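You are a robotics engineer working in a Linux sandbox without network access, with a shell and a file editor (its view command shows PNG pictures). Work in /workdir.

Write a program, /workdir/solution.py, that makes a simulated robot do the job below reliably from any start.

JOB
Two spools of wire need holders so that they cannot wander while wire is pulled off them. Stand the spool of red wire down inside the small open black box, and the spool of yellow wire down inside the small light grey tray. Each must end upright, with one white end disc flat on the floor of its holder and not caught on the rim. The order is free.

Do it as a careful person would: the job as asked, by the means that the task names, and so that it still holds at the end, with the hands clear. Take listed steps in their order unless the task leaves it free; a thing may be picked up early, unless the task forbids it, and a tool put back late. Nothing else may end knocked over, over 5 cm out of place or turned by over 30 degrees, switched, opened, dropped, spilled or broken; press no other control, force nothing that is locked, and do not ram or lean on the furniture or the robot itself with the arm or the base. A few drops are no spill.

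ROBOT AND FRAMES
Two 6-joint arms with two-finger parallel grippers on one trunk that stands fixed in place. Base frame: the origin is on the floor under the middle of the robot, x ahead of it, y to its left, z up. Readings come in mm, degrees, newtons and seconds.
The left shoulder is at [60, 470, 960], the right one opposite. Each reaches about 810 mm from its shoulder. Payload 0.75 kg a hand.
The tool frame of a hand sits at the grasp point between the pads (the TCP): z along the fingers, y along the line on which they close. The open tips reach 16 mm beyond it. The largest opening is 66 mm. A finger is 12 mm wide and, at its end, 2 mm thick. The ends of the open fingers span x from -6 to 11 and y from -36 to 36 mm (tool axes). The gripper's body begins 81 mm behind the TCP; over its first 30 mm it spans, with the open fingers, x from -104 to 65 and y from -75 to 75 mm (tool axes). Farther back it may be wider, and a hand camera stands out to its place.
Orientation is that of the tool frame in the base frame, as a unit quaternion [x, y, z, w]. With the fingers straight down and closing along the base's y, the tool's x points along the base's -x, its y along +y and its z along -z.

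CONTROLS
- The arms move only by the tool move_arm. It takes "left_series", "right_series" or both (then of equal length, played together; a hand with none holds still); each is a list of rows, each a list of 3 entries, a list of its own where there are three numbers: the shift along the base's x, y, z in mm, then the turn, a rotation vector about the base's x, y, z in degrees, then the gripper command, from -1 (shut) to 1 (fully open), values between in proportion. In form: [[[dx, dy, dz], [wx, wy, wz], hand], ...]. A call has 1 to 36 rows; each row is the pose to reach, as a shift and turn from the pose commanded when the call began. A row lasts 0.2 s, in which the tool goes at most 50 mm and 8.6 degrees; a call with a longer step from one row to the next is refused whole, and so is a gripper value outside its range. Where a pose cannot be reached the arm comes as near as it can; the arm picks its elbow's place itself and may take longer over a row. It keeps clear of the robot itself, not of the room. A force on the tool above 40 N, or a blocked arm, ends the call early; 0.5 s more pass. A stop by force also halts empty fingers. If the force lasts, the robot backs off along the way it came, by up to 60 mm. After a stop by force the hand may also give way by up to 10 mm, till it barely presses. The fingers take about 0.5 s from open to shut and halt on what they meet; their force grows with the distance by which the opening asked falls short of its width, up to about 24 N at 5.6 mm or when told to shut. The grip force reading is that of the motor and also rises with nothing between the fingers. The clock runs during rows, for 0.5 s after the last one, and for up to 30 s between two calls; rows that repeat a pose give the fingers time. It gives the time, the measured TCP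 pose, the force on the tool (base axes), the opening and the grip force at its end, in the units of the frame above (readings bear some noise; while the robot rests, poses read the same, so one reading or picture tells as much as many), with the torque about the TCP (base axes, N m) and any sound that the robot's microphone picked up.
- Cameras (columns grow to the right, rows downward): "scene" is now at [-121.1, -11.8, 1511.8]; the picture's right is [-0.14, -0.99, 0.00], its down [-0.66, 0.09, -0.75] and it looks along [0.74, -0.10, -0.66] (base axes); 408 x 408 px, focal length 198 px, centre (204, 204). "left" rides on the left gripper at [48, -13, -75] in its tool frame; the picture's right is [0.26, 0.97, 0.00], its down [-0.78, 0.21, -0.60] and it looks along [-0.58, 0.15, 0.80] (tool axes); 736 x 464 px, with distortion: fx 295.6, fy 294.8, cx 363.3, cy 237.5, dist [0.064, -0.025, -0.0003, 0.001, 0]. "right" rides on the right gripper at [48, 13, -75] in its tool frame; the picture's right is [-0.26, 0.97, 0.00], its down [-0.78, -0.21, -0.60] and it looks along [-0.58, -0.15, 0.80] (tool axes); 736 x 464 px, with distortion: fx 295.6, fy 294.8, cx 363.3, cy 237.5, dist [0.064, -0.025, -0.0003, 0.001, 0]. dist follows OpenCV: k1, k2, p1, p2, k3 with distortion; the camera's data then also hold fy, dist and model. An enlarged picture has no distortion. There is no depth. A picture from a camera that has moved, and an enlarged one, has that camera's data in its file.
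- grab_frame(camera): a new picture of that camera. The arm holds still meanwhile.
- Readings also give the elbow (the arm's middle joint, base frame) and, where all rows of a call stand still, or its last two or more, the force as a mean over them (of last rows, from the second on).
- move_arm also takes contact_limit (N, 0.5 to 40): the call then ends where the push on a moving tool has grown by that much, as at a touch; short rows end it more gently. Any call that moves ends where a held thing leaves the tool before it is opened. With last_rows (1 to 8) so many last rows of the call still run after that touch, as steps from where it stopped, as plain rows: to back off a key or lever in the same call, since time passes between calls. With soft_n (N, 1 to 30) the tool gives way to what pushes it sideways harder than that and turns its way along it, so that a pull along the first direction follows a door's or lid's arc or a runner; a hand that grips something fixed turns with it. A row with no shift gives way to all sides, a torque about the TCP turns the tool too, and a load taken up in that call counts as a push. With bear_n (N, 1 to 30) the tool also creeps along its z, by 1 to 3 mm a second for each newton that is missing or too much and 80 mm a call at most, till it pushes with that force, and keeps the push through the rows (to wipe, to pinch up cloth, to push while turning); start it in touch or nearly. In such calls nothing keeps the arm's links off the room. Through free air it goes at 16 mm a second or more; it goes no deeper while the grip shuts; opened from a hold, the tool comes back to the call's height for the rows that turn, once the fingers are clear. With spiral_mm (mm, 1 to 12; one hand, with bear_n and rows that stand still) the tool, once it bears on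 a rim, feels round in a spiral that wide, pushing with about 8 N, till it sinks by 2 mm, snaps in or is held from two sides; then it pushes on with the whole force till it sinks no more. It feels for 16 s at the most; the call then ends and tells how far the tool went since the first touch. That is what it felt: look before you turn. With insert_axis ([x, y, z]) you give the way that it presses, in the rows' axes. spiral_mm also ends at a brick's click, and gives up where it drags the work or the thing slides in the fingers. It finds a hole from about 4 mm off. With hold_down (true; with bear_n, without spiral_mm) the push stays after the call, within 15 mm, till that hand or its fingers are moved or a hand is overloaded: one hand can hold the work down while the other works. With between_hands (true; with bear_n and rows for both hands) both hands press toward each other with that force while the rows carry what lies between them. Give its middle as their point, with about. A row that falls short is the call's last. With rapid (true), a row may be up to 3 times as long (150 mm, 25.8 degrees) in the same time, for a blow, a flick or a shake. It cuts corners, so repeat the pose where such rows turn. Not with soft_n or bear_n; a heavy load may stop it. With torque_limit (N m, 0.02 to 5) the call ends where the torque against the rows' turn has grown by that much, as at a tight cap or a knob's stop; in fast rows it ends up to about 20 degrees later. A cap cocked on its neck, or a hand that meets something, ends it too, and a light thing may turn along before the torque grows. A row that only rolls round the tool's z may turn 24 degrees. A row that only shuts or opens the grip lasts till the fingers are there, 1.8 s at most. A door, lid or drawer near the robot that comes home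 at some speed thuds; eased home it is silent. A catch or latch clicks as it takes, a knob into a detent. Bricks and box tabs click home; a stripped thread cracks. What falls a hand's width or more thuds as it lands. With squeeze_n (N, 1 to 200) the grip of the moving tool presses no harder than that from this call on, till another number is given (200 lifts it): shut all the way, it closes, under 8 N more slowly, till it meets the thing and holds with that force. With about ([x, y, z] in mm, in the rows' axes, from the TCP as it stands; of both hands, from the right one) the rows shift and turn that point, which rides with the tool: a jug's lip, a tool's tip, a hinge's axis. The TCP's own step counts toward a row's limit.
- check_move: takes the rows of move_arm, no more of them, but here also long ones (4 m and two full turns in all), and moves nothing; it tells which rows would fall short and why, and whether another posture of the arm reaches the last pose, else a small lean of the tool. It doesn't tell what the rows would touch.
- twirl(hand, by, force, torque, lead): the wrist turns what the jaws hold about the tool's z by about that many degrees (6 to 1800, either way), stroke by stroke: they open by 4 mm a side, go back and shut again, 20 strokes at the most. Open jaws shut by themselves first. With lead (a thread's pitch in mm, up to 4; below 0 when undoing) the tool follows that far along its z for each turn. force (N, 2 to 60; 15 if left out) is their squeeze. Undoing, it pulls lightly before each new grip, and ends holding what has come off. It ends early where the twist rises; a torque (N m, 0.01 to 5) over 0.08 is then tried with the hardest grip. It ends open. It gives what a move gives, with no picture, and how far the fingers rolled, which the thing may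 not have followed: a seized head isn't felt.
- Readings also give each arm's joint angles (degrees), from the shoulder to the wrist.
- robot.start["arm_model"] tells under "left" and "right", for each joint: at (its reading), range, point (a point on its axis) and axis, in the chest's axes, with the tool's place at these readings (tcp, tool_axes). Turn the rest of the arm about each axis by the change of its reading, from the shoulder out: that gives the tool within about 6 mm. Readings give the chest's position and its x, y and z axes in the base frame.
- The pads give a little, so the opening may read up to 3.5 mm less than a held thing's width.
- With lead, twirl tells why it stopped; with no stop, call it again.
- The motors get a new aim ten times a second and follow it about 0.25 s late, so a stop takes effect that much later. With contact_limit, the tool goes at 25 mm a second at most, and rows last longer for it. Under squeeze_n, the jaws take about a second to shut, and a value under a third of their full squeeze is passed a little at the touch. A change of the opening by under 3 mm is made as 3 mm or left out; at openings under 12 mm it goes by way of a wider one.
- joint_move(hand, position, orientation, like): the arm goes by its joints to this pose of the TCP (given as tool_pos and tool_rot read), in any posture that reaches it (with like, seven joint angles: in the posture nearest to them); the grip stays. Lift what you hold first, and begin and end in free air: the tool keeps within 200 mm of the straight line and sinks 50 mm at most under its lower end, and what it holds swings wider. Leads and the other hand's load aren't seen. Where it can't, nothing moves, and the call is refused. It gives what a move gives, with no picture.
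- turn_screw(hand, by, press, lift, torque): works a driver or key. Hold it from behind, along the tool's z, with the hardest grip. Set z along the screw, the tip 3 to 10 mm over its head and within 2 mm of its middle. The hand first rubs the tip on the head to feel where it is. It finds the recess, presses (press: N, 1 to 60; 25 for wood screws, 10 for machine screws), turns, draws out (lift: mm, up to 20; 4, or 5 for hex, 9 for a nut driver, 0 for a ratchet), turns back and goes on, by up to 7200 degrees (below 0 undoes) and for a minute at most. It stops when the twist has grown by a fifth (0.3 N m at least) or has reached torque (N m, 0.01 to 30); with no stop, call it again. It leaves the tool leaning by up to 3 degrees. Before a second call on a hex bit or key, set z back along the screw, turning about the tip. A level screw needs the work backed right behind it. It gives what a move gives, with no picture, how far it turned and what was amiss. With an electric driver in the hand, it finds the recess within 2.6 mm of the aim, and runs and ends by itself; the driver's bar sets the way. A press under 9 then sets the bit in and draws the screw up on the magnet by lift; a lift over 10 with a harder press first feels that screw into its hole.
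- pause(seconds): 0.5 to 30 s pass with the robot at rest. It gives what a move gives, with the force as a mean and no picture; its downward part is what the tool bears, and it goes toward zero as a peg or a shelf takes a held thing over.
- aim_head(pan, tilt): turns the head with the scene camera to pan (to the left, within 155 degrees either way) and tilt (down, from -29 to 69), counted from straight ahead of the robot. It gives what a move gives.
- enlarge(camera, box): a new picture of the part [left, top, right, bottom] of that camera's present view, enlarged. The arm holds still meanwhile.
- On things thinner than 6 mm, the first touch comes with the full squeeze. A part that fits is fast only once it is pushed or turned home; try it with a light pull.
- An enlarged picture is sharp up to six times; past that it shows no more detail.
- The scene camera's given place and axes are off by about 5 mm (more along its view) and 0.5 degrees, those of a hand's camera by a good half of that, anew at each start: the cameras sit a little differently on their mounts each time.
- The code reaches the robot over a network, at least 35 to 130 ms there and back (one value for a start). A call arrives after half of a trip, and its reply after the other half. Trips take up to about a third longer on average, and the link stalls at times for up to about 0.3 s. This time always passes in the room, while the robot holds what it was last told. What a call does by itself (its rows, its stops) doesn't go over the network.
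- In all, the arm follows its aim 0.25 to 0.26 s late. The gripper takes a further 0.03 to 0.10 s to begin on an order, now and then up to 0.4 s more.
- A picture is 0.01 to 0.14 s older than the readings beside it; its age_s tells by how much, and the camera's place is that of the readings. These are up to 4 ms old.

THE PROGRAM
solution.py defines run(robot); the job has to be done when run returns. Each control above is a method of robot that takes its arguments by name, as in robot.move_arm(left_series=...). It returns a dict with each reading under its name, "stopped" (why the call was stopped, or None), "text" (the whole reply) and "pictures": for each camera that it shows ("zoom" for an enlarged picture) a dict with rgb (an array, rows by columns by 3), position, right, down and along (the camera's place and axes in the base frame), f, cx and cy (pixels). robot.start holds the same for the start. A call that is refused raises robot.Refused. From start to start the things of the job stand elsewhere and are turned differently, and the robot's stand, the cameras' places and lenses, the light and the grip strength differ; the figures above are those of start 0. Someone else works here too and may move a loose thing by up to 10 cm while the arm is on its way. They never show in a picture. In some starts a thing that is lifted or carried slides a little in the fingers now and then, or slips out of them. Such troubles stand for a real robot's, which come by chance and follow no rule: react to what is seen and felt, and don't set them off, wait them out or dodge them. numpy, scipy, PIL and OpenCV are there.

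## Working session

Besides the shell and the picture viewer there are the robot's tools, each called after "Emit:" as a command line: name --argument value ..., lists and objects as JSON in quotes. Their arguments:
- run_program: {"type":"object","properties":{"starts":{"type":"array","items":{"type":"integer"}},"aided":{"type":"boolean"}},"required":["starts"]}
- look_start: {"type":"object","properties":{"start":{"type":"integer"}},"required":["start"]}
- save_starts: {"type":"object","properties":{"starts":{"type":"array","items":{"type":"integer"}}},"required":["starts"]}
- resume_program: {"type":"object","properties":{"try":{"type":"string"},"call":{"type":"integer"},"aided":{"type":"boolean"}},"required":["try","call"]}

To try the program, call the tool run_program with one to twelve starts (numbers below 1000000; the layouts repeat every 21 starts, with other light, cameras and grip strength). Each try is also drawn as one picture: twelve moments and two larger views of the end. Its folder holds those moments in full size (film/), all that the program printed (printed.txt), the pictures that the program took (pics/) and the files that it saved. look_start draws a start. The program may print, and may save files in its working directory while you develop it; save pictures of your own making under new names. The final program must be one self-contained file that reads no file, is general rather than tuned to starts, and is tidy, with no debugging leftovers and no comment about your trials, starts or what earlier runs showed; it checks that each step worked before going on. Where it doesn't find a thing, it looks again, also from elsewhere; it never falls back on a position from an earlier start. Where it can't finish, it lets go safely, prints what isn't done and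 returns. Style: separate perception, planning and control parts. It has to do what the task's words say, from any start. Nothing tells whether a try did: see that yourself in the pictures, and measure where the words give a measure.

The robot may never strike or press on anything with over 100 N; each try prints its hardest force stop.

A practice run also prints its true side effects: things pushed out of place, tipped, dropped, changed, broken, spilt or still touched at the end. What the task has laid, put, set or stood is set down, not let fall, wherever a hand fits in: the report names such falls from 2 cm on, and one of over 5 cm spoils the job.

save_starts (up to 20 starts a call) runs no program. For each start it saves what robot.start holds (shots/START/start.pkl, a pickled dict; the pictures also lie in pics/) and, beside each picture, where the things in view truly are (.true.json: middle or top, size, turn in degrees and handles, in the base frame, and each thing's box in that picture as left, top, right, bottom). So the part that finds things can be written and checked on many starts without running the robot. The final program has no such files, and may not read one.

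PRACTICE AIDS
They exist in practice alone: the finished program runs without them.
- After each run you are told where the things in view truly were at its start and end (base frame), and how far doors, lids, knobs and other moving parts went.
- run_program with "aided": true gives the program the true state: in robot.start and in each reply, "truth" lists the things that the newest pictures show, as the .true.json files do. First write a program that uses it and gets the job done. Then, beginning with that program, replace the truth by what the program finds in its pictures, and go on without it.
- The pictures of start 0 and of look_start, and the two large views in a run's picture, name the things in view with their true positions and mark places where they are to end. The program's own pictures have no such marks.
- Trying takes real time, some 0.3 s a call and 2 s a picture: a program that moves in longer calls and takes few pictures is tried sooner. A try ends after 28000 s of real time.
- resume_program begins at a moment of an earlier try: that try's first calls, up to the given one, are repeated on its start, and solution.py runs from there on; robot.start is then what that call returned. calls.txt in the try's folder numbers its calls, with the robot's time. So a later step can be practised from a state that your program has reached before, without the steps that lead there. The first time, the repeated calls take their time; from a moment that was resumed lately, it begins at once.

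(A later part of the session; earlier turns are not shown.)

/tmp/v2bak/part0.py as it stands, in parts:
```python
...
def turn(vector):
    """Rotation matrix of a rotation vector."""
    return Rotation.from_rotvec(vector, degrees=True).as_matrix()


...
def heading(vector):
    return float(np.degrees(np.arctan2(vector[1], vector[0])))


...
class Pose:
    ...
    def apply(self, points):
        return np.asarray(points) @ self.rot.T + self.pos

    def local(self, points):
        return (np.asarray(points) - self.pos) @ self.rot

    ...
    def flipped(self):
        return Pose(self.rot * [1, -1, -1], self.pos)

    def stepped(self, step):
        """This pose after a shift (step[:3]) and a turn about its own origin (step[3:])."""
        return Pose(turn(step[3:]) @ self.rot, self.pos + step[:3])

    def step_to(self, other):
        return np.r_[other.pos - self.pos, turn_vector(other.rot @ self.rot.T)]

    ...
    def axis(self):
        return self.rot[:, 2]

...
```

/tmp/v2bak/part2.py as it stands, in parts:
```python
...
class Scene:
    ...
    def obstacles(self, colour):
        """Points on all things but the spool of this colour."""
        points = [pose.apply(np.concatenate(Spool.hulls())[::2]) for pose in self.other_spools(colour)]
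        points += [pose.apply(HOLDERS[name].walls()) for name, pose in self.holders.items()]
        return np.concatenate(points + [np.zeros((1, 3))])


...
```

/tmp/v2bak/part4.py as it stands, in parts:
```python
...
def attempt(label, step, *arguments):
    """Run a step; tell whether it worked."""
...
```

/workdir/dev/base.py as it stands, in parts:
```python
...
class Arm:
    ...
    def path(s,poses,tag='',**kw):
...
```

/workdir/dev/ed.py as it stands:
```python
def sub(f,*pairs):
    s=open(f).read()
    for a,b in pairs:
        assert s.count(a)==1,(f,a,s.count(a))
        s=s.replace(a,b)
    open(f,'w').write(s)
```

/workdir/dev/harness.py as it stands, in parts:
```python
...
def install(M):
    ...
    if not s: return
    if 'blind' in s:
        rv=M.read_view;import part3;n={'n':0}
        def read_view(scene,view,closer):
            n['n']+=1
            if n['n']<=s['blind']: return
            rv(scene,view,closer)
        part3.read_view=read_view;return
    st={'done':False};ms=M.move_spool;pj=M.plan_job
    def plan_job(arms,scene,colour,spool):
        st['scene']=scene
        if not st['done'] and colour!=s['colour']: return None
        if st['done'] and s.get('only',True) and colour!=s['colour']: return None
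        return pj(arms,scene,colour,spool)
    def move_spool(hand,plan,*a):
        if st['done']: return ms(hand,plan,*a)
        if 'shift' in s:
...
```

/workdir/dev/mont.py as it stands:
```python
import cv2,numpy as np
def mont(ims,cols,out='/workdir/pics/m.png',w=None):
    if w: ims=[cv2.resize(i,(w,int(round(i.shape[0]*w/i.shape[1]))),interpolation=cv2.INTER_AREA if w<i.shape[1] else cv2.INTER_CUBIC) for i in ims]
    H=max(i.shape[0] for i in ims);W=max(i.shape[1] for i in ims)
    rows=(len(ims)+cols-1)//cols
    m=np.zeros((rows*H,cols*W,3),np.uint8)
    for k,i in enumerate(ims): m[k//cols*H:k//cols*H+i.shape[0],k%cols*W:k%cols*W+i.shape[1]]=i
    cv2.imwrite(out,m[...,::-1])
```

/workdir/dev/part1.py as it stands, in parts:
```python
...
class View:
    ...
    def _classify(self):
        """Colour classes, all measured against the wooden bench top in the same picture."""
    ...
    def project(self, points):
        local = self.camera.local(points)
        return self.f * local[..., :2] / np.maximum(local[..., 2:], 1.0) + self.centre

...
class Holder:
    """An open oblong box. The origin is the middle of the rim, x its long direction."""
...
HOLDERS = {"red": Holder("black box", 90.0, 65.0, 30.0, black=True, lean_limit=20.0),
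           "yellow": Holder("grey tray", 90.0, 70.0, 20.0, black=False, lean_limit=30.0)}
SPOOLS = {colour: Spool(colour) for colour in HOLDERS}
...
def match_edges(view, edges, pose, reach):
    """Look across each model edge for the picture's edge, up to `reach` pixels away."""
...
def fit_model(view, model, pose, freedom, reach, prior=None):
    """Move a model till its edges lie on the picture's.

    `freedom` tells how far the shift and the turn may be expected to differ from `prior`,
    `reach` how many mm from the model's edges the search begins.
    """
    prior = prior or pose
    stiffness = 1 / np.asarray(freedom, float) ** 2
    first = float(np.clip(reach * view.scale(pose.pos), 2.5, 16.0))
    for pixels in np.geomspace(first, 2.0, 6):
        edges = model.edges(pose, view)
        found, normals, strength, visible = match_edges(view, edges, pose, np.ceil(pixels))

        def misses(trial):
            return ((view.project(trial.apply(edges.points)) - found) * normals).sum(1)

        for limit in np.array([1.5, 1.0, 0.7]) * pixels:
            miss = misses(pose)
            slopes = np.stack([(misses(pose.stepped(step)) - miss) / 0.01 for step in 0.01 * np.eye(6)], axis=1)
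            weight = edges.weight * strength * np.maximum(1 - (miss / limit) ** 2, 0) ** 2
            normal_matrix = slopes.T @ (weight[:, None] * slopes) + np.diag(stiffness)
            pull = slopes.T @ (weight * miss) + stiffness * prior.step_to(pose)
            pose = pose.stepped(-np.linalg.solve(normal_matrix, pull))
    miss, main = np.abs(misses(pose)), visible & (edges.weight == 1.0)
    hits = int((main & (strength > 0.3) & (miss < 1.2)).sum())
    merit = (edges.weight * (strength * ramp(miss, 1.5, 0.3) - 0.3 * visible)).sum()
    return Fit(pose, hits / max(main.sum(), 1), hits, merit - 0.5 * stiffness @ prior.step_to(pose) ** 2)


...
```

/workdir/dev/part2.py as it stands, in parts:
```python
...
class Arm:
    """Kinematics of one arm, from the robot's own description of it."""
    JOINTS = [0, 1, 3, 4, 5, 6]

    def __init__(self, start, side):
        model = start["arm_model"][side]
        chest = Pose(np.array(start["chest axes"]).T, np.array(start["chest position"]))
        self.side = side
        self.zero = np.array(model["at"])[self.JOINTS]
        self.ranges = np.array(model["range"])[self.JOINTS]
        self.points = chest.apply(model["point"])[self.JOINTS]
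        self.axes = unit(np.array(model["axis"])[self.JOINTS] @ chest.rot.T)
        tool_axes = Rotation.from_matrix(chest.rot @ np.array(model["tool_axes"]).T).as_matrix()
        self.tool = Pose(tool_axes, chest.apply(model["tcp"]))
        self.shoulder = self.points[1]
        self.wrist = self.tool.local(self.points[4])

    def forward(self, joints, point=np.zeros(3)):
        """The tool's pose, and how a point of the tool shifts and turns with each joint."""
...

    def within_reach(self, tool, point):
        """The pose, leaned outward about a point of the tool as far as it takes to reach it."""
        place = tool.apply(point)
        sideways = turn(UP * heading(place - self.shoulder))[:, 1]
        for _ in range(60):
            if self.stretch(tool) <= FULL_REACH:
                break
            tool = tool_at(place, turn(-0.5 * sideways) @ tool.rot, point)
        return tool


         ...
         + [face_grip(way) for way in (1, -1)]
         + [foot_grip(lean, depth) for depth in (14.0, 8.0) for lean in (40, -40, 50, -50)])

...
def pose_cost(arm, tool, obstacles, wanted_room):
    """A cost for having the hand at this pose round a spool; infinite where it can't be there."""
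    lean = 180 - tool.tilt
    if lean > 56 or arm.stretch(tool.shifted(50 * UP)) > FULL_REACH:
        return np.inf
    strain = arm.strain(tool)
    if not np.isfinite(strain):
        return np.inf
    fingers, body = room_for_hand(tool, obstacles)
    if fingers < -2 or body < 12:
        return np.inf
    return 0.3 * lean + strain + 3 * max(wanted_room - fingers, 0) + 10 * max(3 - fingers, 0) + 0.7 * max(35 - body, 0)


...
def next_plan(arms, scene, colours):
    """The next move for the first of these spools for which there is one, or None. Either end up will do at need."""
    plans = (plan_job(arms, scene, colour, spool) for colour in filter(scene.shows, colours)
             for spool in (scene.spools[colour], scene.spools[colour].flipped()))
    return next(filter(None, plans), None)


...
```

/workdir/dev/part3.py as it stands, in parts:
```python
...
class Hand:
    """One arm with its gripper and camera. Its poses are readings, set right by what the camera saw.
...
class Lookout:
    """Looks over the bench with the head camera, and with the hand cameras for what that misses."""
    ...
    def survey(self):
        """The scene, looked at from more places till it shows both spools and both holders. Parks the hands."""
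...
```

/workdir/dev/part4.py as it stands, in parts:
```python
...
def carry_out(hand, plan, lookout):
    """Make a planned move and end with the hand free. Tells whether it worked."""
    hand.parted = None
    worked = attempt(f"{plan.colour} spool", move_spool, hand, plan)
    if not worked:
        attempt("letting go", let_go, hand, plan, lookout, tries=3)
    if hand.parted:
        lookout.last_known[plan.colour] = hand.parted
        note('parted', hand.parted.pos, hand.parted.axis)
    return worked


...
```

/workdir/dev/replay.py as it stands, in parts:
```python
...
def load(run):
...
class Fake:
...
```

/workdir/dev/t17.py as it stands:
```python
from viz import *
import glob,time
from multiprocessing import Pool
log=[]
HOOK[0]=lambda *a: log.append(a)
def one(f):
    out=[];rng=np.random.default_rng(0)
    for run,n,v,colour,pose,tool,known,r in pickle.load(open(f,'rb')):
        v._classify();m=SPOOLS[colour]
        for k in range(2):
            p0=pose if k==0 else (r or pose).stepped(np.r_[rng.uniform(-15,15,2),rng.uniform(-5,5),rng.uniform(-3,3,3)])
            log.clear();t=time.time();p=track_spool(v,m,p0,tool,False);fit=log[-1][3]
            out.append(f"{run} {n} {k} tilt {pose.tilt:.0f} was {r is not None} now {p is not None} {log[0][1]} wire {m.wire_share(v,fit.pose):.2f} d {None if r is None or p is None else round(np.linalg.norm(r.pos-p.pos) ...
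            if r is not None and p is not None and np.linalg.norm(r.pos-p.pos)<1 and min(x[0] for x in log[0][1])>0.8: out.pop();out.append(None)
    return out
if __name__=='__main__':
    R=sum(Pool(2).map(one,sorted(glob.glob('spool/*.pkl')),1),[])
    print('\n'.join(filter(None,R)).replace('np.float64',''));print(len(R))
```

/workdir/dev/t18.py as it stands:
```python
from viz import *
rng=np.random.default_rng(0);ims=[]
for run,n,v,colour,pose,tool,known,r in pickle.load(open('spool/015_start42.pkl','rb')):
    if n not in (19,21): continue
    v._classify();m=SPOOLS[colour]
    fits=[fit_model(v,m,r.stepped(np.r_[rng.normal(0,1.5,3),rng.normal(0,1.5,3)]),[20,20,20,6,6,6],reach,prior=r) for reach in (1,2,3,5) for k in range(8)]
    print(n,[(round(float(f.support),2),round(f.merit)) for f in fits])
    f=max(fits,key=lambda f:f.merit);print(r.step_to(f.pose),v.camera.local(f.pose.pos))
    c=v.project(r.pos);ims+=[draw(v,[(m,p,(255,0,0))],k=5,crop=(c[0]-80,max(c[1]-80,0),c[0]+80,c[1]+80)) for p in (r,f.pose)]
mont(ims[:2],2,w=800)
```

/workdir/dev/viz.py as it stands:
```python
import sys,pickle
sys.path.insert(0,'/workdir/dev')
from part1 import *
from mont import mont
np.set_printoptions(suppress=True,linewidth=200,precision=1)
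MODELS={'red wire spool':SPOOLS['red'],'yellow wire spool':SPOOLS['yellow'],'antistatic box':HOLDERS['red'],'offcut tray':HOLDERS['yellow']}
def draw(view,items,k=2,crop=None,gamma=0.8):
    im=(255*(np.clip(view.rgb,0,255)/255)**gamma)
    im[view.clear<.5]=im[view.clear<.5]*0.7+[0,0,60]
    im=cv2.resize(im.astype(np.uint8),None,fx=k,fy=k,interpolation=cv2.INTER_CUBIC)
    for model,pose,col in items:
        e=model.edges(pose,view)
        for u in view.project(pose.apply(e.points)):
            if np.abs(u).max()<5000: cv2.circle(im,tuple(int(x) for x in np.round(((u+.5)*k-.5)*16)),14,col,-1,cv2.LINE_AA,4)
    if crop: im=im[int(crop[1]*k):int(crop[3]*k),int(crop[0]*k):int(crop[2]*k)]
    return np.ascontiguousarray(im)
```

View /workdir/pics/m.png

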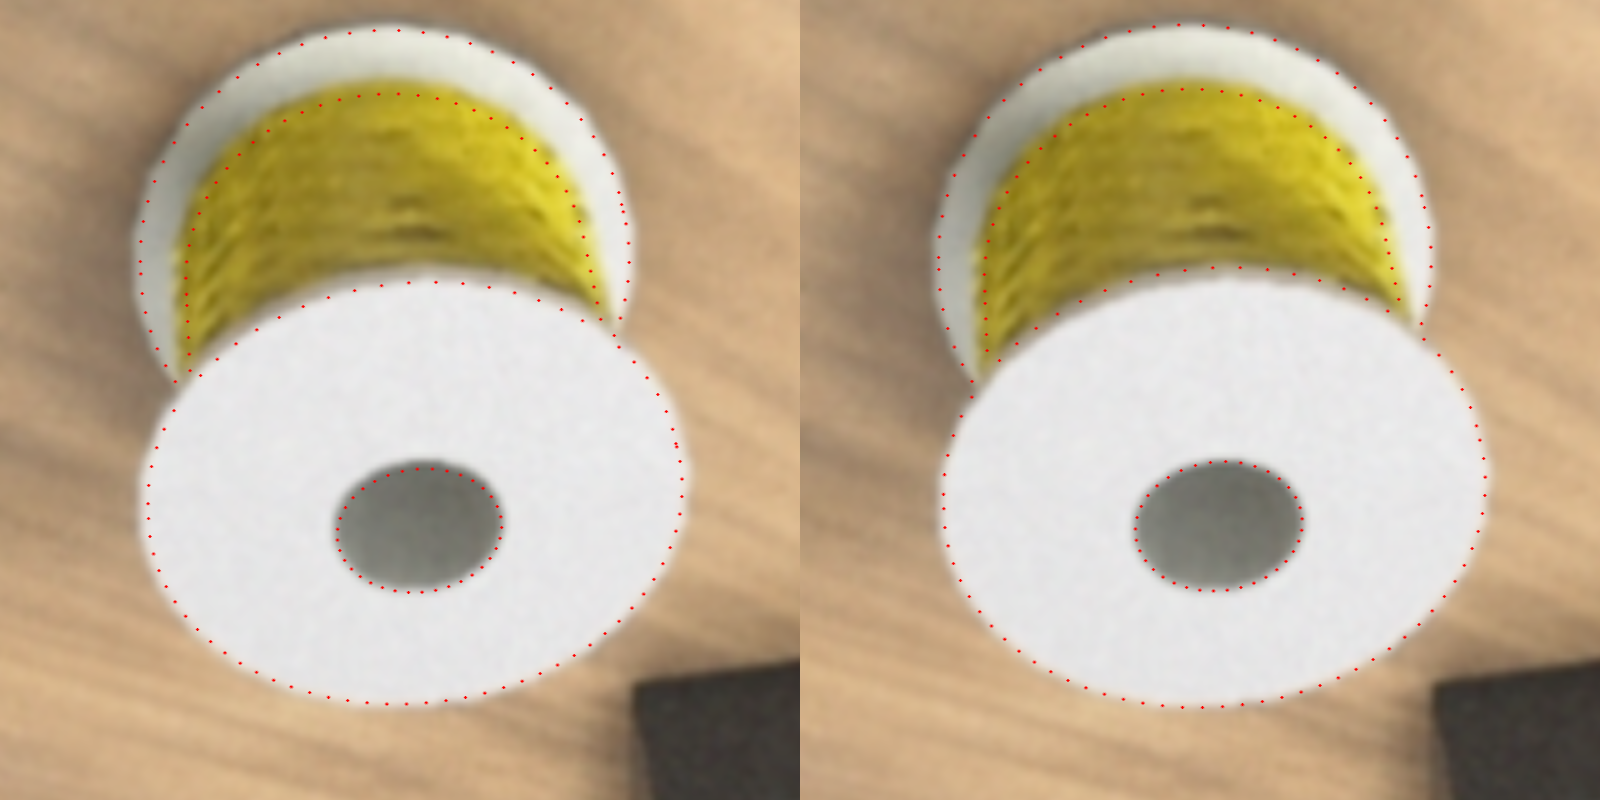

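```bash
cd /workdir/dev; cat > t19.py <<'EOF'
from viz import *
np.set_printoptions(precision=2)
run,n,view,colour,pose,tool,known,r=[x for x in pickle.load(open('spool/015_start42.pkl','rb')) if x[1]==19][0]
view._classify();model=SPOOLS[colour];prior=pose=r;stiffness=1/np.array([20,20,20,6,6,6.])**2
for pixels in np.geomspace(9,2,6):
    edges = model.edges(pose, view)
    found, normals, strength, visible = match_edges(view, edges, pose, np.ceil(pixels))
    def misses(trial): return ((view.project(trial.apply(edges.points)) - found) * normals).sum(1)
    for limit in np.array([1.5, 1.0, 0.7]) * pixels:
        miss = misses(pose)
        slopes = np.stack([(misses(pose.stepped(step)) - miss) / 0.01 for step in 0.01 * np.eye(6)], axis=1)
        weight = edges.weight * strength * np.maximum(1 - (miss / limit) ** 2, 0) ** 2
        normal_matrix = slopes.T @ (weight[:, None] * slopes) + np.diag(stiffness)
        pull = slopes.T @ (weight * miss) + stiffness * prior.step_to(pose)
        st=-np.linalg.solve(normal_matrix, pull);pose = pose.stepped(st)
        print('%.1f'%limit,'mean miss %.2f rms %.2f'%(np.average(miss,weights=weight),np.sqrt(np.average(miss**2,weights=weight))),st)
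EOF
python3 t19.py
```

```text
13.5 mean miss 0.27 rms 1.31 [-1.65 -1.3   1.99  0.1  -0.39 -0.02]
9.0 mean miss -0.27 rms 0.75 [ 0.01  0.   -0.01  0.01 -0.01  1.39]
6.3 mean miss -0.25 rms 0.74 [ 0.14  0.12 -0.19 -0.06  0.06 -4.99]
10.0 mean miss -0.23 rms 0.76 [-0.13 -0.11  0.17  0.01 -0.05  3.61]
6.7 mean miss -0.21 rms 0.76 [ 0.59  0.47 -0.81 -0.16  0.19 -9.09]
4.7 mean miss 0.08 rms 0.89 [ 1.    0.81 -1.35  0.01  0.12 15.06]
7.4 mean miss 0.29 rms 1.18 [-1.56 -1.25  2.16  0.18 -0.24 -5.97]
4.9 mean miss -0.09 rms 0.78 [ 1.16  0.92 -1.6  -0.08  0.18 11.69]
3.5 mean miss 0.41 rms 1.00 [  1.05   0.83  -1.33  -0.24   0.2  -18.  ]
5.5 mean miss 0.56 rms 1.41 [-2.12 -1.69  2.83  0.3  -0.3   6.31]
3.7 mean miss -0.02 rms 0.76 [  1.16   0.93  -1.6   -0.34   0.33 -11.44]
2.6 mean miss 0.50 rms 0.86 [ 0.87  0.68 -1.07  0.25 -0.05 17.12]
4.1 mean miss 0.62 rms 1.25 [-1.86 -1.46  2.48  0.15 -0.31 -5.68]
2.7 mean miss 0.08 rms 0.67 [ 1.18  0.94 -1.58 -0.03  0.11 12.15]
1.9 mean miss 0.55 rms 0.84 [  0.8    0.61  -1.02  -0.25   0.25 -14.4 ]
3.0 mean miss 0.75 rms 1.15 [-1.73 -1.39  2.33  0.32 -0.45  2.25]
2.0 mean miss 0.11 rms 0.50 [ 0.2   0.17 -0.22 -0.06  0.07 -6.86]
1.4 mean miss 0.25 rms 0.45 [ 0.81  0.64 -1.06 -0.09  0.14 12.02]
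```

```bash
cd /workdir/dev; cat t5.py t7.py; python3 - <<'EOF'
from ed import sub
sub('part1.py',
('''            pull = slopes.T @ (weight * miss) + stiffness * prior.step_to(pose)
''','''            if isinstance(model, Spool):
                normal_matrix[3:, 3:] += 1e4 * np.outer(pose.axis, pose.axis)
            pull = slopes.T @ (weight * miss) + stiffness * prior.step_to(pose)
'''),
('''    `reach` how many mm from the model's edges the search begins.
''','''    `reach` how many mm from the model's edges the search begins. A spool is kept from turning about its axis.
'''))
EOF
python3 t18.py; OMP_NUM_THREADS=1 python3 t17.py
```

```text
import sys,time,glob,json
from viz import *
import part1 as P
from replay import load
def L(f):
    p=json.load(open(f[:-4]+'.json'));p['rgb']=cv2.imread(f)[...,::-1].copy();return p
ims=[]
for s in [0,1,2,4,5,6,7,8,9,10]:
    fs=sorted(glob.glob(f'/workdir/runs/008_start{s}/pics/*zoom.png'))
    for f in (fs[0],fs[-1]):
        t=time.time();v=View(L(f));st=find_standing(v);items=[(Spool(),p,(0,255,0)) for p in st]
        out=[]
        for p in st:
            out.append('%.2f/%.2f r%.2f y%.2f'%(Spool().likeness(v,p,np.zeros((1,3)))[0],fit_model(v,Spool(),p,STANDING,2).support,SPOOLS['red'].wire_share(v,p),SPOOLS['yellow'].wire_share(v,p)))
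        pts,room=free_places(v)
        for p in st: v.hide(p,Spool.hulls(1.5))
        for c,h in HOLDERS.items():
            p=find_holder(v,h,st)
            if p: items.append((h,p,(255,0,255)));out.append('%s %.2f'%(c,h.likeness(v,p,np.zeros((1,3)))[0]))
        print(s,out,'%.1fs'%(time.time()-t))
        im=draw(v,items,k=1.3)
        for u in v.project(pts[::3]): cv2.circle(im,tuple(int(x) for x in u*1.3),0,(0,255,255),-1)
        if f==fs[-1] and s in (0,1,4,7,8,9): ims.append(im[60:420])
mont(ims,3)
"""offline: find_spool on every head zoom that shows a tilted spool"""
import sys,glob,time
from viz import *
import replay
def cases(pats):
    for run in sorted(sum((glob.glob('/workdir/runs/'+p+'*') for p in pats),[])):
        run=run.split('/')[-1]
        try: start,recs=replay.load(run)
        except Exception as e: print(run,'skip',repr(e)[:80]);continue
        seen=set()
        for i,(n,kw,o) in enumerate(recs):
            if n=='enlarge' and kw['box'][2]-kw['box'][0]<100:
                for t in o.get('truth',[]):
                    if t['name'] in('red wire spool','yellow wire spool') and 5<t.get('tilt',0)<175:
                        v=View(o['pictures']['zoom']);u=v.project(np.array(t['centre']))
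                        key=(t['name'],tuple(np.round(np.array(t['centre'])/4)))
                        if key in seen or np.abs(u-204).max()>50: continue
                        seen.add(key);yield run,i+1,v,t
if __name__=='__main__':
    ims=[];last=[]
    HOOK[0]=lambda *a: last.append(a)
    for run,i,v,t in cases(sys.argv[1:]):
        m=MODELS[t['name']];seed=min(spots(v,v.wire[m.colour],BENCH_Z+25,2),key=lambda p:np.linalg.norm(p-t['centre']))
        t0=time.time();p=find_spool(v,m,seed);f=last[-2][3]
        print(run,i,m.colour,'true tilt',t['tilt'],'->',None if p is None else (round(p.tilt),p.pos-t['centre']),'sup %.2f'%f.support,'like %.2f'%last[-1][1],'%.1fs'%(time.time()-t0))
        ims.append(draw(v,[(m,f.pose,(0,255,0) if p else (255,0,0))],k=2,crop=(124,124,284,284)))
    mont(ims,min(5,len(ims)))
19 [(0.98, 88), (0.97, 87), (0.97, 87), (0.97, 87), (0.97, 87), (0.97, 86), (0.97, 86), (0.97, 75), (0.97, 87), (0.97, 86), (0.97, 87), (0.97, 87), (0.97, 85), (0.94, 81), (0.97, 86), (0.98, 87), (0.94, 81), (0.97, 87), (0.98, 87), (0.95, 83), (0.92, 78), (0.97, 87), (0.97, 87), (0.98, 87), (0.93, 81), (0.95, 74), (0.94, 82), (0.95, 74), (0.97, 86), (0.97, 86), (0.97, 87), (0.94, 79)]
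[-1.5 -1.1  1.8  1.  -1.3  0.5] [-10.5 -74.4 161.3]
21 [(0.88, 86), (0.87, 87), (0.85, 60), (0.86, 60), (0.89, 88), (0.83, 70), (0.83, 69), (0.38, 4), (0.83, 69), (0.83, 70), (0.82, 69), (0.82, 69), (0.82, 70), (0.83, 70), (0.82, 69), (0.89, 86), (0.83, 70), (0.83, 70), (0.83, 69), (0.82, 69), (0.82, 68), (0.82, 69), (0.82, 69), (0.83, 69), (0.82, 69), (0.83, 70), (0.82, 64), (0.84, 69), (0.82, 64), (0.83, 69), (0.83, 70), (0.83, 69)]
[-0.1 -0.1 -0.1  1.1 -1.7 -3. ] [ -3.9 -44.  119.3]
015_start42 11 0 tilt 0 was False now False [((0.1), -37), ((0.18), -24)] wire 0.02 d None t 0.4
015_start42 11 1 tilt 0 was False now False [((0.19), -23), ((0.21), -22)] wire 0.02 d None t 0.3
015_start42 19 0 tilt 0 was True now True [((0.93), 76), ((0.93), 76)] wire 0.98 d 2.4 t 0.4
015_start42 19 1 tilt 0 was True now True [((0.98), 87), ((0.97), 86)] wire 0.98 d 2.6 t 0.4
015_start48 11 0 tilt 0 was False now False [((0.07), -28), ((0.11), -27)] wire 0.50 d None t 0.3
015_start48 11 1 tilt 0 was False now False [((0.06), -26), ((0.06), -24)] wire 0.50 d None t 0.3
016_start90 31 0 tilt 46 was True now True [((0.31), -4), ((1.0), 118)] wire 0.98 d 0.0 t 0.4
017_start85 11 0 tilt 0 was False now False [((0.18), -21), ((0.19), -24)] wire 0.50 d None t 0.4
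017_start85 11 1 tilt 0 was False now False [((0.22), -25), ((0.16), -30)] wire 0.02 d None t 0.3
017_start85 57 0 tilt 87 was True now True [((0.59), 35), ((0.89), 70)] wire 0.98 d 0.1 t 0.4
017_start85 57 1 tilt 87 was True now True [((0.72), 61), ((0.91), 73)] wire 0.98 d 0.1 t 0.4
017_start85 78 0 tilt 89 was True now True [((0.94), 89), ((0.94), 89)] wire 0.71 d 2.4 t 0.4
017_start85 78 1 tilt 89 was True now True [((0.93), 89), ((0.93), 89)] wire 0.68 d 2.4 t 0.3
017_start85 80 0 tilt 89 was True now True [((0.59), 22), ((0.93), 63)] wire 0.50 d 0.1 t 0.3
017_start88 32 0 tilt 93 was True now True [((0.78), 64), ((0.78), 64)] wire 0.98 d 0.6 t 0.4
017_start88 32 1 tilt 93 was True now True [((0.75), 63), ((0.79), 63)] wire 0.98 d 0.5 t 0.4
017_start88 56 0 tilt 90 was False now True [((0.34), -6), ((0.96), 68)] wire 0.97 d None t 0.4
017_start88 56 1 tilt 90 was False now True [((0.95), 69), ((0.95), 69)] wire 0.97 d None t 0.4
017_start88 67 0 tilt 90 was False now True [((0.31), -8), ((0.96), 69)] wire 0.97 d None t 0.4
017_start88 67 1 tilt 90 was False now True [((0.32), -10), ((0.97), 70)] wire 0.97 d None t 0.4
017_start92 55 0 tilt 91 was True now True [((0.62), 20), ((0.93), 71)] wire 0.50 d 0.0 t 0.3
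017_start92 55 1 tilt 91 was True now True [((0.63), 17), ((0.93), 71)] wire 0.50 d 0.0 t 0.3
017_start93 11 0 tilt 0 was False now False [((0.13), -31), ((0.24), -15)] wire 0.50 d None t 0.3
017_start93 11 1 tilt 0 was False now False [((0.13), -23), ((0.21), -16)] wire 0.81 d None t 0.3
017_start93 41 0 tilt 47 was True now True [((0.37), -4), ((1.0), 87)] wire 0.50 d 0.0 t 0.3
017_start93 41 1 tilt 47 was True now True [((0.41), -3), ((1.0), 87)] wire 0.50 d 0.0 t 0.3
98
```

```bash
cd /workdir/dev; python3 - <<'EOF'
from ed import sub
sub('part2.py',
('''    """Kinematics of one arm, from the robot's own description of it."""''','''    """Kinematics of one arm, from the robot's own description of it, and the poses at which it met a setback."""'''),
('''        self.wrist = self.tool.local(self.points[4])
''','''        self.wrist = self.tool.local(self.points[4])
        self.setbacks = []
'''),
('''    def within_reach(self, tool, point):''','''    def setbacks_near(self, tool):
        steps = (tool.step_to(pose) for pose in self.setbacks)
        return sum(np.linalg.norm(step[:3]) < 100 and np.linalg.norm(step[3:]) < 30 for step in steps)

    def within_reach(self, tool, point):'''),
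('''    return 0.3 * lean + strain + 3 * max(wanted_room - fingers, 0) + 10 * max(3 - fingers, 0) + 0.7 * max(35 - body, 0)
''','''    crowding = 3 * max(wanted_room - fingers, 0) + 10 * max(3 - fingers, 0) + 0.7 * max(35 - body, 0)
    return 0.3 * lean + strain + crowding + 8 * arm.setbacks_near(tool) ** 2
'''))
sub('part4.py',
('''    if not worked:
        attempt(''','''    if not worked:
        hand.arm.setbacks.append(hand.pose)
        attempt('''))
EOF
cat > t20.py <<'EOF'
"""coverage: share of fallen spools with a plan"""
import sys,pickle,time,os
sys.path.insert(0,'/workdir/dev')
from part4 import *
import part2,replay
from multiprocessing import Pool
np.set_printoptions(precision=0,suppress=True)
RUNS=['015_start42','015_start64','010_start23','015_start45','009_start25','015_start68','015_start48','015_start70','015_start71','009_start30','015_start52']
def load(run):
    fn=f'/tmp/scene_{run}.pkl'
    if not os.path.exists(fn):
        f=replay.Fake(run);hands={s:Hand(f,s) for s in('left','right')}
        pickle.dump((f.start,Lookout(f,list(hands.values())).survey()),open(fn,'wb'))
    start,scene=pickle.load(open(fn,'rb'));return [Arm(start,s) for s in('left','right')],scene
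def one(run):
    arms,scene=load(run);rng=np.random.default_rng(int(run.split('start')[1]));out=[]
    for colour in HOLDERS:
        h=scene.holders[colour];H=HOLDERS[colour];keep=scene.spools[colour];n=0
        while n<6:
            a=rng.integers(4);d=h.rot@Holder.NORMALS[a];reach=abs(Holder.NORMALS[a])@H.half
            inside=n<2
            p=h.pos+d*(reach-21 if inside else reach+rng.uniform(35,75))+np.cross(UP,d)*rng.uniform(-1,1)*(2 if inside else 50)
            d=turn(UP*rng.uniform(-1,1)*(3 if inside else 25))@d
            rot=turn(np.cross(UP,d)*90);p[2]=BENCH_Z+28+2*inside;sp=Pose(rot,p)
            if not inside and np.linalg.norm((scene.obstacles(colour)-p)[:,:2],axis=1).min()<30: continue
            n+=1;scene.spools[colour]=sp;plan=next_plan(arms,scene,[colour])
            out.append((run,colour,inside,p,round(heading(d)),None if not plan else (plan.side[0],plan.grip.stands,plan.grip.lean,round(plan.cost),bool(plan.spool.axis@sp.axis<0))))
        scene.spools[colour]=keep
    return out
if __name__=='__main__':
    R=sum(Pool(2).map(one,RUNS,1),[])
    for r in R:
        if r[5] is None or r[5][4]: print(*r)
    print(len(R),'none',sum(r[5] is None for r in R),'flipped',sum(bool(r[5] and r[5][4]) for r in R))
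    from collections import Counter
    print(Counter((r[5][1],r[5][2]) for r in R if r[5]))
EOF
time OMP_NUM_THREADS=1 python3 t20.py
```

```text
015_start42 red False [608.  72. 788.] -31 None
015_start42 red False [623.  64. 788.] -66 None
015_start45 red False [595. 112. 788.] -27 None
015_start68 red False [609. 113. 788.] -7 None
015_start68 red False [603.  77. 788.] 0 None
015_start71 red False [636. 149. 788.] 4 None
015_start71 red False [618. 210. 788.] -7 None
015_start71 red False [643. 220. 788.] -15 None
015_start71 yellow False [604. -44. 788.] -14 None
132 none 9 flipped 0
Counter({(False, 0.0): 72, (True, -50): 44, (False, np.int64(40)): 6, (True, -45): 1})
real	1m32.891s
user	2m51.322s
sys	0m0.563s
```

```bash
cd /workdir/dev; python3 - <<'EOF'
from ed import sub
sub('part2.py',
('''for lean in (40, -40, 50, -50)])''','''for lean in (40, -40, 50, -50, 65, -65)])'''))
EOF
time OMP_NUM_THREADS=1 python3 t20.py
```

```text
015_start42 red False [608.  72. 788.] -31 None
015_start42 red False [623.  64. 788.] -66 None
015_start68 red False [603.  77. 788.] 0 None
132 none 3 flipped 0
Counter({(False, 0.0): 72, (True, -50): 44, (False, np.int64(25)): 10, (False, np.int64(-25)): 1, (True, -45): 1, (False, np.int64(40)): 1})
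real	1m9.958s
user	2m11.011s
sys	0m0.076s
```

```bash
cd /workdir/dev; cat > scen.json <<'EOF'
{"22":{"colour":"red","off":[30,0]},"87":{"colour":"red","off":[-50,10]},"88":{"colour":"yellow","off":[0,20]}}
EOF
cat > rec.sh <<'EOF'
#!/bin/bash
for r in "$@"; do echo == $r; grep -E "TRUTH|\] plan|parted|!!" /workdir/runs/$r/log.txt | sed -e 's/array//g' -e 's/  */ /g' -e "s/, ('antbox.*//" -e "s/, ('offray.*//" | cut -c1-110 | tail -n +3; done
EOF
chmod +x rec.sh
```

```text
(no output)
```

Emit:
run_program --starts '[87,88,22]' --aided true

```text
start 87: the program ran to its end; ended at 110 s after 69 calls; force stops 0; side effects: spool red tipped; picture: runs/018_start87/film.png
truly, at the start (base frame, mm): red wire spool middle [351.0, 206.0, 779.0], turned 8.0 degrees; antistatic box top [474.0, 152.0, 762.0], turned -34.0 degrees; yellow wire spool middle [322.0, -32.0, 779.0], turned -76.0 degrees; offcut tray top [417.0, -138.0, 762.0], turned 16.0 degrees; antistatic box middle [474.0, 152.0, 775.0], turned -34.0 degrees; index card middle [525.0, 335.0, 760.0], turned -90.0 degrees; offcut tray middle [417.0, -138.0, 770.0], turned 16.0 degrees; cable offcut middle [393.0, 480.0, 762.0], turned -90.0 degrees; cable offcut middle [423.0, 480.0, 762.0], turned -90.0 degrees; cable offcut middle [453.0, 480.0, 762.0], turned -90.0 degrees; ink pad middle [640.0, 235.0, 768.0], turned -90.0 degrees; rubber stamp middle [640.0, 350.0, 799.0], turned -90.0 degrees; green wire spool middle [615.0, 70.0, 779.0], turned -90.0 degrees; antistatic brush middle [570.0, -65.0, 773.0], turned -15.0 degrees; antistatic box lid middle [560.0, -180.0, 764.0], turned -90.0 degrees; flux remover spray trigger middle [695.0, -46.0, 940.0], turned to -0.0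 degrees (shut 0.0, open 20.0)
truly, at the end (base frame, mm): red wire spool middle [476.0, 152.0, 781.0], turned -119.0 degrees; antistatic box top [474.0, 152.0, 762.0], turned -34.0 degrees; yellow wire spool middle [322.0, -32.0, 779.0], turned -76.0 degrees; offcut tray top [417.0, -138.0, 762.0], turned 16.0 degrees; cable offcut middle [393.0, 480.0, 762.0], turned -90.0 degrees; cable offcut middle [423.0, 480.0, 762.0], turned -90.0 degrees; cable offcut middle [453.0, 480.0, 762.0], turned -90.0 degrees; index card middle [525.0, 335.0, 760.0], turned -90.0 degrees; offcut tray middle [417.0, -138.0, 770.0], turned 16.0 degrees; antistatic box middle [474.0, 152.0, 775.0], turned -34.0 degrees; antistatic box lid middle [560.0, -180.0, 764.0], turned -90.0 degrees; rubber stamp middle [640.0, 350.0, 799.0], turned -90.0 degrees
truly, parts that move: flux remover spray trigger turns from 0 (shut) to 20 (open) degrees: -0 at the start, -0 to -0 on the way, -0 at the end
{'colour': 'red', 'off': [-50, 10]}
red spool: the spool is not to be seen where it was
red spool: HARNESS drop
red spool in the black box: done
yellow spool in the grey tray: NOT done

start 88: the program ran to its end; ended at 128 s after 82 calls; force stops 0; side effects: none; picture: runs/018_start88/film.png
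truly, at the start (base frame, mm): red wire spool middle [358.0, 163.0, 779.0], turned -74.0 degrees; antistatic box top [364.0, 45.0, 762.0], turned 23.0 degrees; yellow wire spool middle [314.0, -173.0, 779.0], turned -38.0 degrees; offcut tray top [444.0, -82.0, 762.0], turned 1.0 degrees; offcut tray middle [444.0, -82.0, 770.0], turned 1.0 degrees; antistatic box middle [364.0, 45.0, 775.0], turned 23.0 degrees; antistatic brush middle [570.0, -115.0, 773.0], turned -15.0 degrees; antistatic box lid middle [560.0, -230.0, 764.0], turned -90.0 degrees; flux remover spray trigger middle [694.0, -96.0, 940.0], turned to -0.0 degrees (shut 0.0, open 20.0); green wire spool middle [615.0, 20.0, 779.0], turned -90.0 degrees; flux remover spray middle [705.0, -125.0, 872.0], turned -70.0 degrees; index card middle [525.0, 285.0, 760.0], turned -90.0 degrees; sponge middle [685.0, -235.0, 776.0]
truly, at the end (base frame, mm): red wire spool middle [358.0, 163.0, 779.0], turned -74.0 degrees; antistatic box top [364.0, 45.0, 762.0], turned 23.0 degrees; yellow wire spool middle [445.0, -80.0, 781.0], turned -138.0 degrees; offcut tray top [445.0, -80.0, 762.0], turned 1.0 degrees; cable offcut middle [393.0, 430.0, 762.0], turned -90.0 degrees; index card middle [525.0, 285.0, 760.0], turned -90.0 degrees; antistatic box lid middle [560.0, -230.0, 764.0], turned -90.0 degrees; antistatic box middle [364.0, 45.0, 775.0], turned 23.0 degrees; offcut tray middle [445.0, -80.0, 770.0], turned 1.0 degrees
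truly, parts that move: flux remover spray trigger turns from 0 (shut) to 20 (open) degrees: -0 at the start, -0 to -0 on the way, -0 at the end
{'colour': 'yellow', 'off': [0, 20]}
yellow spool: HARNESS drop
red spool in the black box: NOT done
yellow spool in the grey tray: done

start 22: the program ran to its end; ended at 197 s after 120 calls; force stops 0; side effects: none; picture: runs/018_start22/film.png
truly, at the start (base frame, mm): red wire spool middle [348.0, 184.0, 779.0], turned -88.0 degrees; antistatic box top [510.0, 219.0, 762.0], turned 27.0 degrees; yellow wire spool middle [323.0, -40.0, 779.0], turned 57.0 degrees; offcut tray top [487.0, -85.0, 762.0], turned 76.0 degrees; offcut tray middle [487.0, -85.0, 770.0], turned 76.0 degrees; antistatic box middle [510.0, 219.0, 775.0], turned 27.0 degrees; index card middle [575.0, 335.0, 760.0], turned -90.0 degrees; antistatic brush middle [620.0, -65.0, 773.0], turned -15.0 degrees
truly, at the end (base frame, mm): red wire spool middle [510.0, 219.0, 781.0], turned 145.0 degrees; antistatic box top [510.0, 220.0, 762.0], turned 27.0 degrees; yellow wire spool middle [323.0, -40.0, 779.0], turned 57.0 degrees; offcut tray top [487.0, -85.0, 762.0], turned 76.0 degrees; antistatic box middle [510.0, 220.0, 775.0], turned 27.0 degrees; index card middle [575.0, 335.0, 760.0], turned -90.0 degrees
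truly, parts that move: flux remover spray trigger turns from 0 (shut) to 20 (open) degrees: -0 at the start, -0 to -0 on the way, -0 at the end
{'colour': 'red', 'off': [30, 0]}
red spool: stopped in row 6 (left hand): the held thing left the tool; the commanded pose is now the measured one
red spool: HARNESS drop
red spool: stopped in row 7 (left hand): the held thing left the tool; the commanded pose is now the measured one
red spool in the black box: done
yellow spool in the grey tray: NOT done
```

```bash
cd /workdir/dev; ./rec.sh 018_start87 018_start88 018_start22
```

```text
== 018_start87
[15 24.4] TRUTH [('redool', [357.0, 285.0, 779.0], 0, 10.0), ('yelool', [322.0, -32.0, 779.0], 0, -76.0)
[17 24.4] plan red left True [471.5 150.1 790. ] lean 0 gc 0.0 cost 4.69
[35 55.5] parted [511.8 122.2 827.5] [-0. 0. 1.]
[37 61.5] TRUTH [('redool', [558.0, 84.0, 779.0], 180, 176.0), ('yelool', [322.0, -32.0, 779.0], 0, -76.0)
[39 61.5] plan red left True [471.2 150.5 790. ] lean 20 gc 0.0 cost 19.28
[62 100.0] parted [475.9 160.2 778.6] [-0. -0. 1.]
[64 104.7] TRUTH [('redool', [476.0, 152.0, 781.0], 180, -119.0), ('yelool', [322.0, -32.0, 779.0], 0, -76.0)
[67 104.7] TRUTH [('redool', [476.0, 152.0, 781.0], 180, -119.0), ('yelool', [322.0, -32.0, 779.0], 0, -76.0)
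== 018_start88
[25 39.4] parted [441. -67.3 825.8] [-0. -0. 1.]
[27 44.6] TRUTH [('redool', [358.0, 163.0, 779.0], 0, -74.0), ('yelool', [458.0, -75.0, 790.0], 21, -64.0)
[31 44.6] plan yellow right False [ 430. -212. 760.] lean -20 gc 0.0 cost 9.23
[49 79.5] parted [ 429.5 -212.8 780.8] [-0. 0. 1.]
[51 84.3] TRUTH [('redool', [358.0, 163.0, 779.0], 0, -74.0), ('yelool', [431.0, -211.0, 779.0], 0, -119.0)
[53 84.3] plan yellow right True [436.8 -86.2 780. ] lean 0 gc 0.0 cost 1.7
[75 117.8] parted [445.5 -84.6 781.3] [-0. -0. 1.]
[77 123.2] TRUTH [('redool', [358.0, 163.0, 779.0], 0, -74.0), ('yelool', [445.0, -80.0, 781.0], 0, -138.0)
[80 123.2] TRUTH [('redool', [358.0, 163.0, 779.0], 0, -74.0), ('yelool', [445.0, -80.0, 781.0], 0, -138.0)
== 018_start22
[17 26.5] !! move_arm ['stopped in row 6 (left hand): the held thing left the tool; the commanded pose is now 
[21 32.9] parted [349.4 184. 813. ] [-0. 0. 1.]
[23 36.1] TRUTH [('redool', [349.0, 183.0, 779.0], 0, -85.0), ('yelool', [323.0, -40.0, 779.0], 0, 57.0)
[25 36.1] plan red left True [507.1 216.5 790. ] lean 0 gc 0.0 cost 2.34
[43 65.9] parted [536.2 233.7 826.8] [-0. 0. 1.]
[45 70.5] TRUTH [('redool', [499.0, 212.0, 790.0], 90, -64.0), ('yelool', [323.0, -40.0, 779.0], 0, 57.0)
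[47 70.5] plan red left False [434. 312. 760.] lean 0.0 gc 70.0 cost 118.42
[64 107.7] parted [433.4 313.1 788.8] [-0.1 1. -0. ]
[66 111.1] TRUTH [('redool', [439.0, 313.0, 788.0], 90, -174.0), ('yelool', [323.0, -40.0, 779.0], 0, 57.0)
[69 111.1] plan red left False [398. 144. 760.] lean -50 gc 0.0 cost 49.6
[82 138.7] !! move_arm ['stopped in row 7 (left hand): the held thing left the tool; the commanded pose is now
[86 145.9] parted [432.7 310.3 821.6] [-0.1 1. -0. ]
[89 154.4] TRUTH [('redool', [433.0, 344.0, 779.0], 0, -167.0), ('yelool', [323.0, -40.0, 779.0], 0, 57.0)
[91 154.4] plan red left True [507. 217. 790.] lean 0 gc 0.0 cost 2.84
[113 186.9] parted [511. 219.6 780.7] [ 0. -0. 1.]
[115 191.8] TRUTH [('redool', [510.0, 219.0, 781.0], 0, 145.0), ('yelool', [323.0, -40.0, 779.0], 0, 57.0)
[118 191.8] TRUTH [('redool', [510.0, 219.0, 781.0], 0, 145.0), ('yelool', [323.0, -40.0, 779.0], 0, 57.0)
```

```bash
cd /workdir/dev; python3 - <<'EOF'
from ed import sub
sub('harness.py',
("""    st={'done':False};""","""    if 'script' in s:
        import part2;allg=part2.GRIPS;np_=M.next_plan;script=list(s['script']);co=M.carry_out
        def next_plan(arms,scene,colours):
            a=script[0] if script else {}
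            if s['colour'] not in colours: return None
            if a.get('flip'): scene.spools[s['colour']]=scene.spools[s['colour']].flipped()
            pm=part2.plan_move
            def plan_move(arm,scene,colour,spool,goal,holder,*b):
                part2.GRIPS=[g for g in allg if holder or 'leans' not in a or (not g.stands and g.width>50 and abs(g.lean) in a['leans'])]
                return pm(arm,scene,colour,spool,goal,holder,*b)
            part2.plan_move=plan_move
            try: return part2.plan_job(arms,scene,s['colour'],scene.spools[s['colour']])
            finally: part2.plan_move=pm;part2.GRIPS=allg
        def carry_out(*a):
            ok=co(*a)
            if ok and script: script.pop(0)
            return ok
        M.next_plan=next_plan;M.carry_out=carry_out;return
    st={'done':False};"""))
EOF
cat > scen.json <<'EOF'
{"86":{"colour":"red","script":[{"flip":true},{"flip":true,"leans":[25]}]},"91":{"colour":"yellow","script":[{"flip":true},{"flip":true,"leans":[25]}]}}
EOF
```

```text
(no output)
```

Emit:
run_program --starts '[86,91]' --aided true

```text
start 86: the program ran to its end; ended at 188 s after 110 calls; force stops 0; side effects: none; picture: runs/019_start86/film.png
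truly, at the start (base frame, mm): red wire spool middle [355.0, 170.0, 779.0], turned -48.0 degrees; antistatic box top [464.0, 87.0, 762.0], turned 70.0 degrees; yellow wire spool middle [271.0, -58.0, 779.0], turned 13.0 degrees; offcut tray top [454.0, -65.0, 762.0], turned -126.0 degrees; offcut tray middle [454.0, -65.0, 770.0], turned -126.0 degrees; antistatic brush middle [570.0, -115.0, 773.0], turned -15.0 degrees; antistatic box lid middle [560.0, -230.0, 764.0], turned -90.0 degrees; flux remover spray trigger middle [694.0, -96.0, 940.0], turned to -0.0 degrees (shut 0.0, open 20.0); antistatic box middle [464.0, 87.0, 775.0], turned 70.0 degrees; index card middle [525.0, 285.0, 760.0], turned -90.0 degrees; green wire spool middle [615.0, 20.0, 779.0], turned -90.0 degrees; flux remover spray middle [705.0, -125.0, 872.0], turned -70.0 degrees; cable offcut middle [393.0, 430.0, 762.0], turned -90.0 degrees; cable offcut middle [423.0, 430.0, 762.0], turned -90.0 degrees; cable offcut middle [453.0, 430.0, 762.0], turned -90.0 degrees; sponge middle [685.0, -235.0, 776.0]
truly, at the end (base frame, mm): red wire spool middle [463.0, 87.0, 781.0], turned 34.0 degrees; antistatic box top [464.0, 87.0, 762.0], turned 70.0 degrees; yellow wire spool middle [271.0, -58.0, 779.0], turned 13.0 degrees; offcut tray top [454.0, -65.0, 762.0], turned -126.0 degrees; index card middle [525.0, 285.0, 760.0], turned -90.0 degrees; antistatic box lid middle [560.0, -230.0, 764.0], turned -90.0 degrees; antistatic box middle [464.0, 87.0, 775.0], turned 70.0 degrees
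truly, parts that move: flux remover spray trigger turns from 0 (shut) to 20 (open) degrees: -0 at the start, -0 to -0 on the way, -0 at the end
{'colour': 'red', 'script': [{'flip': True}, {'flip': True, 'leans': [25]}]}
red spool in the black box: done
yellow spool in the grey tray: NOT done

start 91: the program ran to its end; ended at 156 s after 88 calls; force stops 0; side effects: spool yellow tipped; picture: runs/019_start91/film.png
truly, at the start (base frame, mm): red wire spool middle [456.0, 232.0, 779.0], turned 87.0 degrees; antistatic box top [391.0, 114.0, 762.0], turned -156.0 degrees; yellow wire spool middle [333.0, -61.0, 779.0], turned -81.0 degrees; offcut tray top [482.0, -92.0, 762.0], turned 41.0 degrees; offcut tray middle [482.0, -92.0, 770.0], turned 41.0 degrees; antistatic box middle [391.0, 114.0, 775.0], turned -156.0 degrees; antistatic box lid middle [610.0, -180.0, 764.0], turned -90.0 degrees; antistatic brush middle [620.0, -65.0, 773.0], turned -15.0 degrees; flux remover spray trigger middle [745.0, -46.0, 940.0], turned to -0.0 degrees (shut 0.0, open 20.0); sponge middle [735.0, -185.0, 776.0]; flux remover spray middle [755.0, -75.0, 872.0], turned -70.0 degrees; green wire spool middle [665.0, 70.0, 779.0], turned -90.0 degrees; index card middle [575.0, 335.0, 760.0], turned -90.0 degrees; ink pad middle [690.0, 235.0, 768.0], turned -90.0 degrees
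truly, at the end (base frame, mm): red wire spool middle [456.0, 232.0, 779.0], turned 87.0 degrees; antistatic box top [391.0, 114.0, 762.0], turned -156.0 degrees; yellow wire spool middle [339.0, -210.0, 779.0], turned 138.0 degrees; offcut tray top [482.0, -92.0, 762.0], turned 41.0 degrees; antistatic box middle [391.0, 114.0, 775.0], turned -156.0 degrees; index card middle [575.0, 335.0, 760.0], turned -90.0 degrees; offcut tray middle [482.0, -92.0, 770.0], turned 41.0 degrees
truly, parts that move: flux remover spray trigger turns from 0 (shut) to 20 (open) degrees: -0 at the start, -0 to -0 on the way, -0 at the end
{'colour': 'yellow', 'script': [{'flip': True}, {'flip': True, 'leans': [25]}]}
yellow spool: stopped in row 6 (right hand): the held thing left the tool; the commanded pose is now the measured one
yellow spool: the arm fell short
yellow spool: stopped in row 7 (right hand): the held thing left the tool; the commanded pose is now the measured one
red spool in the black box: NOT done
yellow spool in the grey tray: NOT done
```

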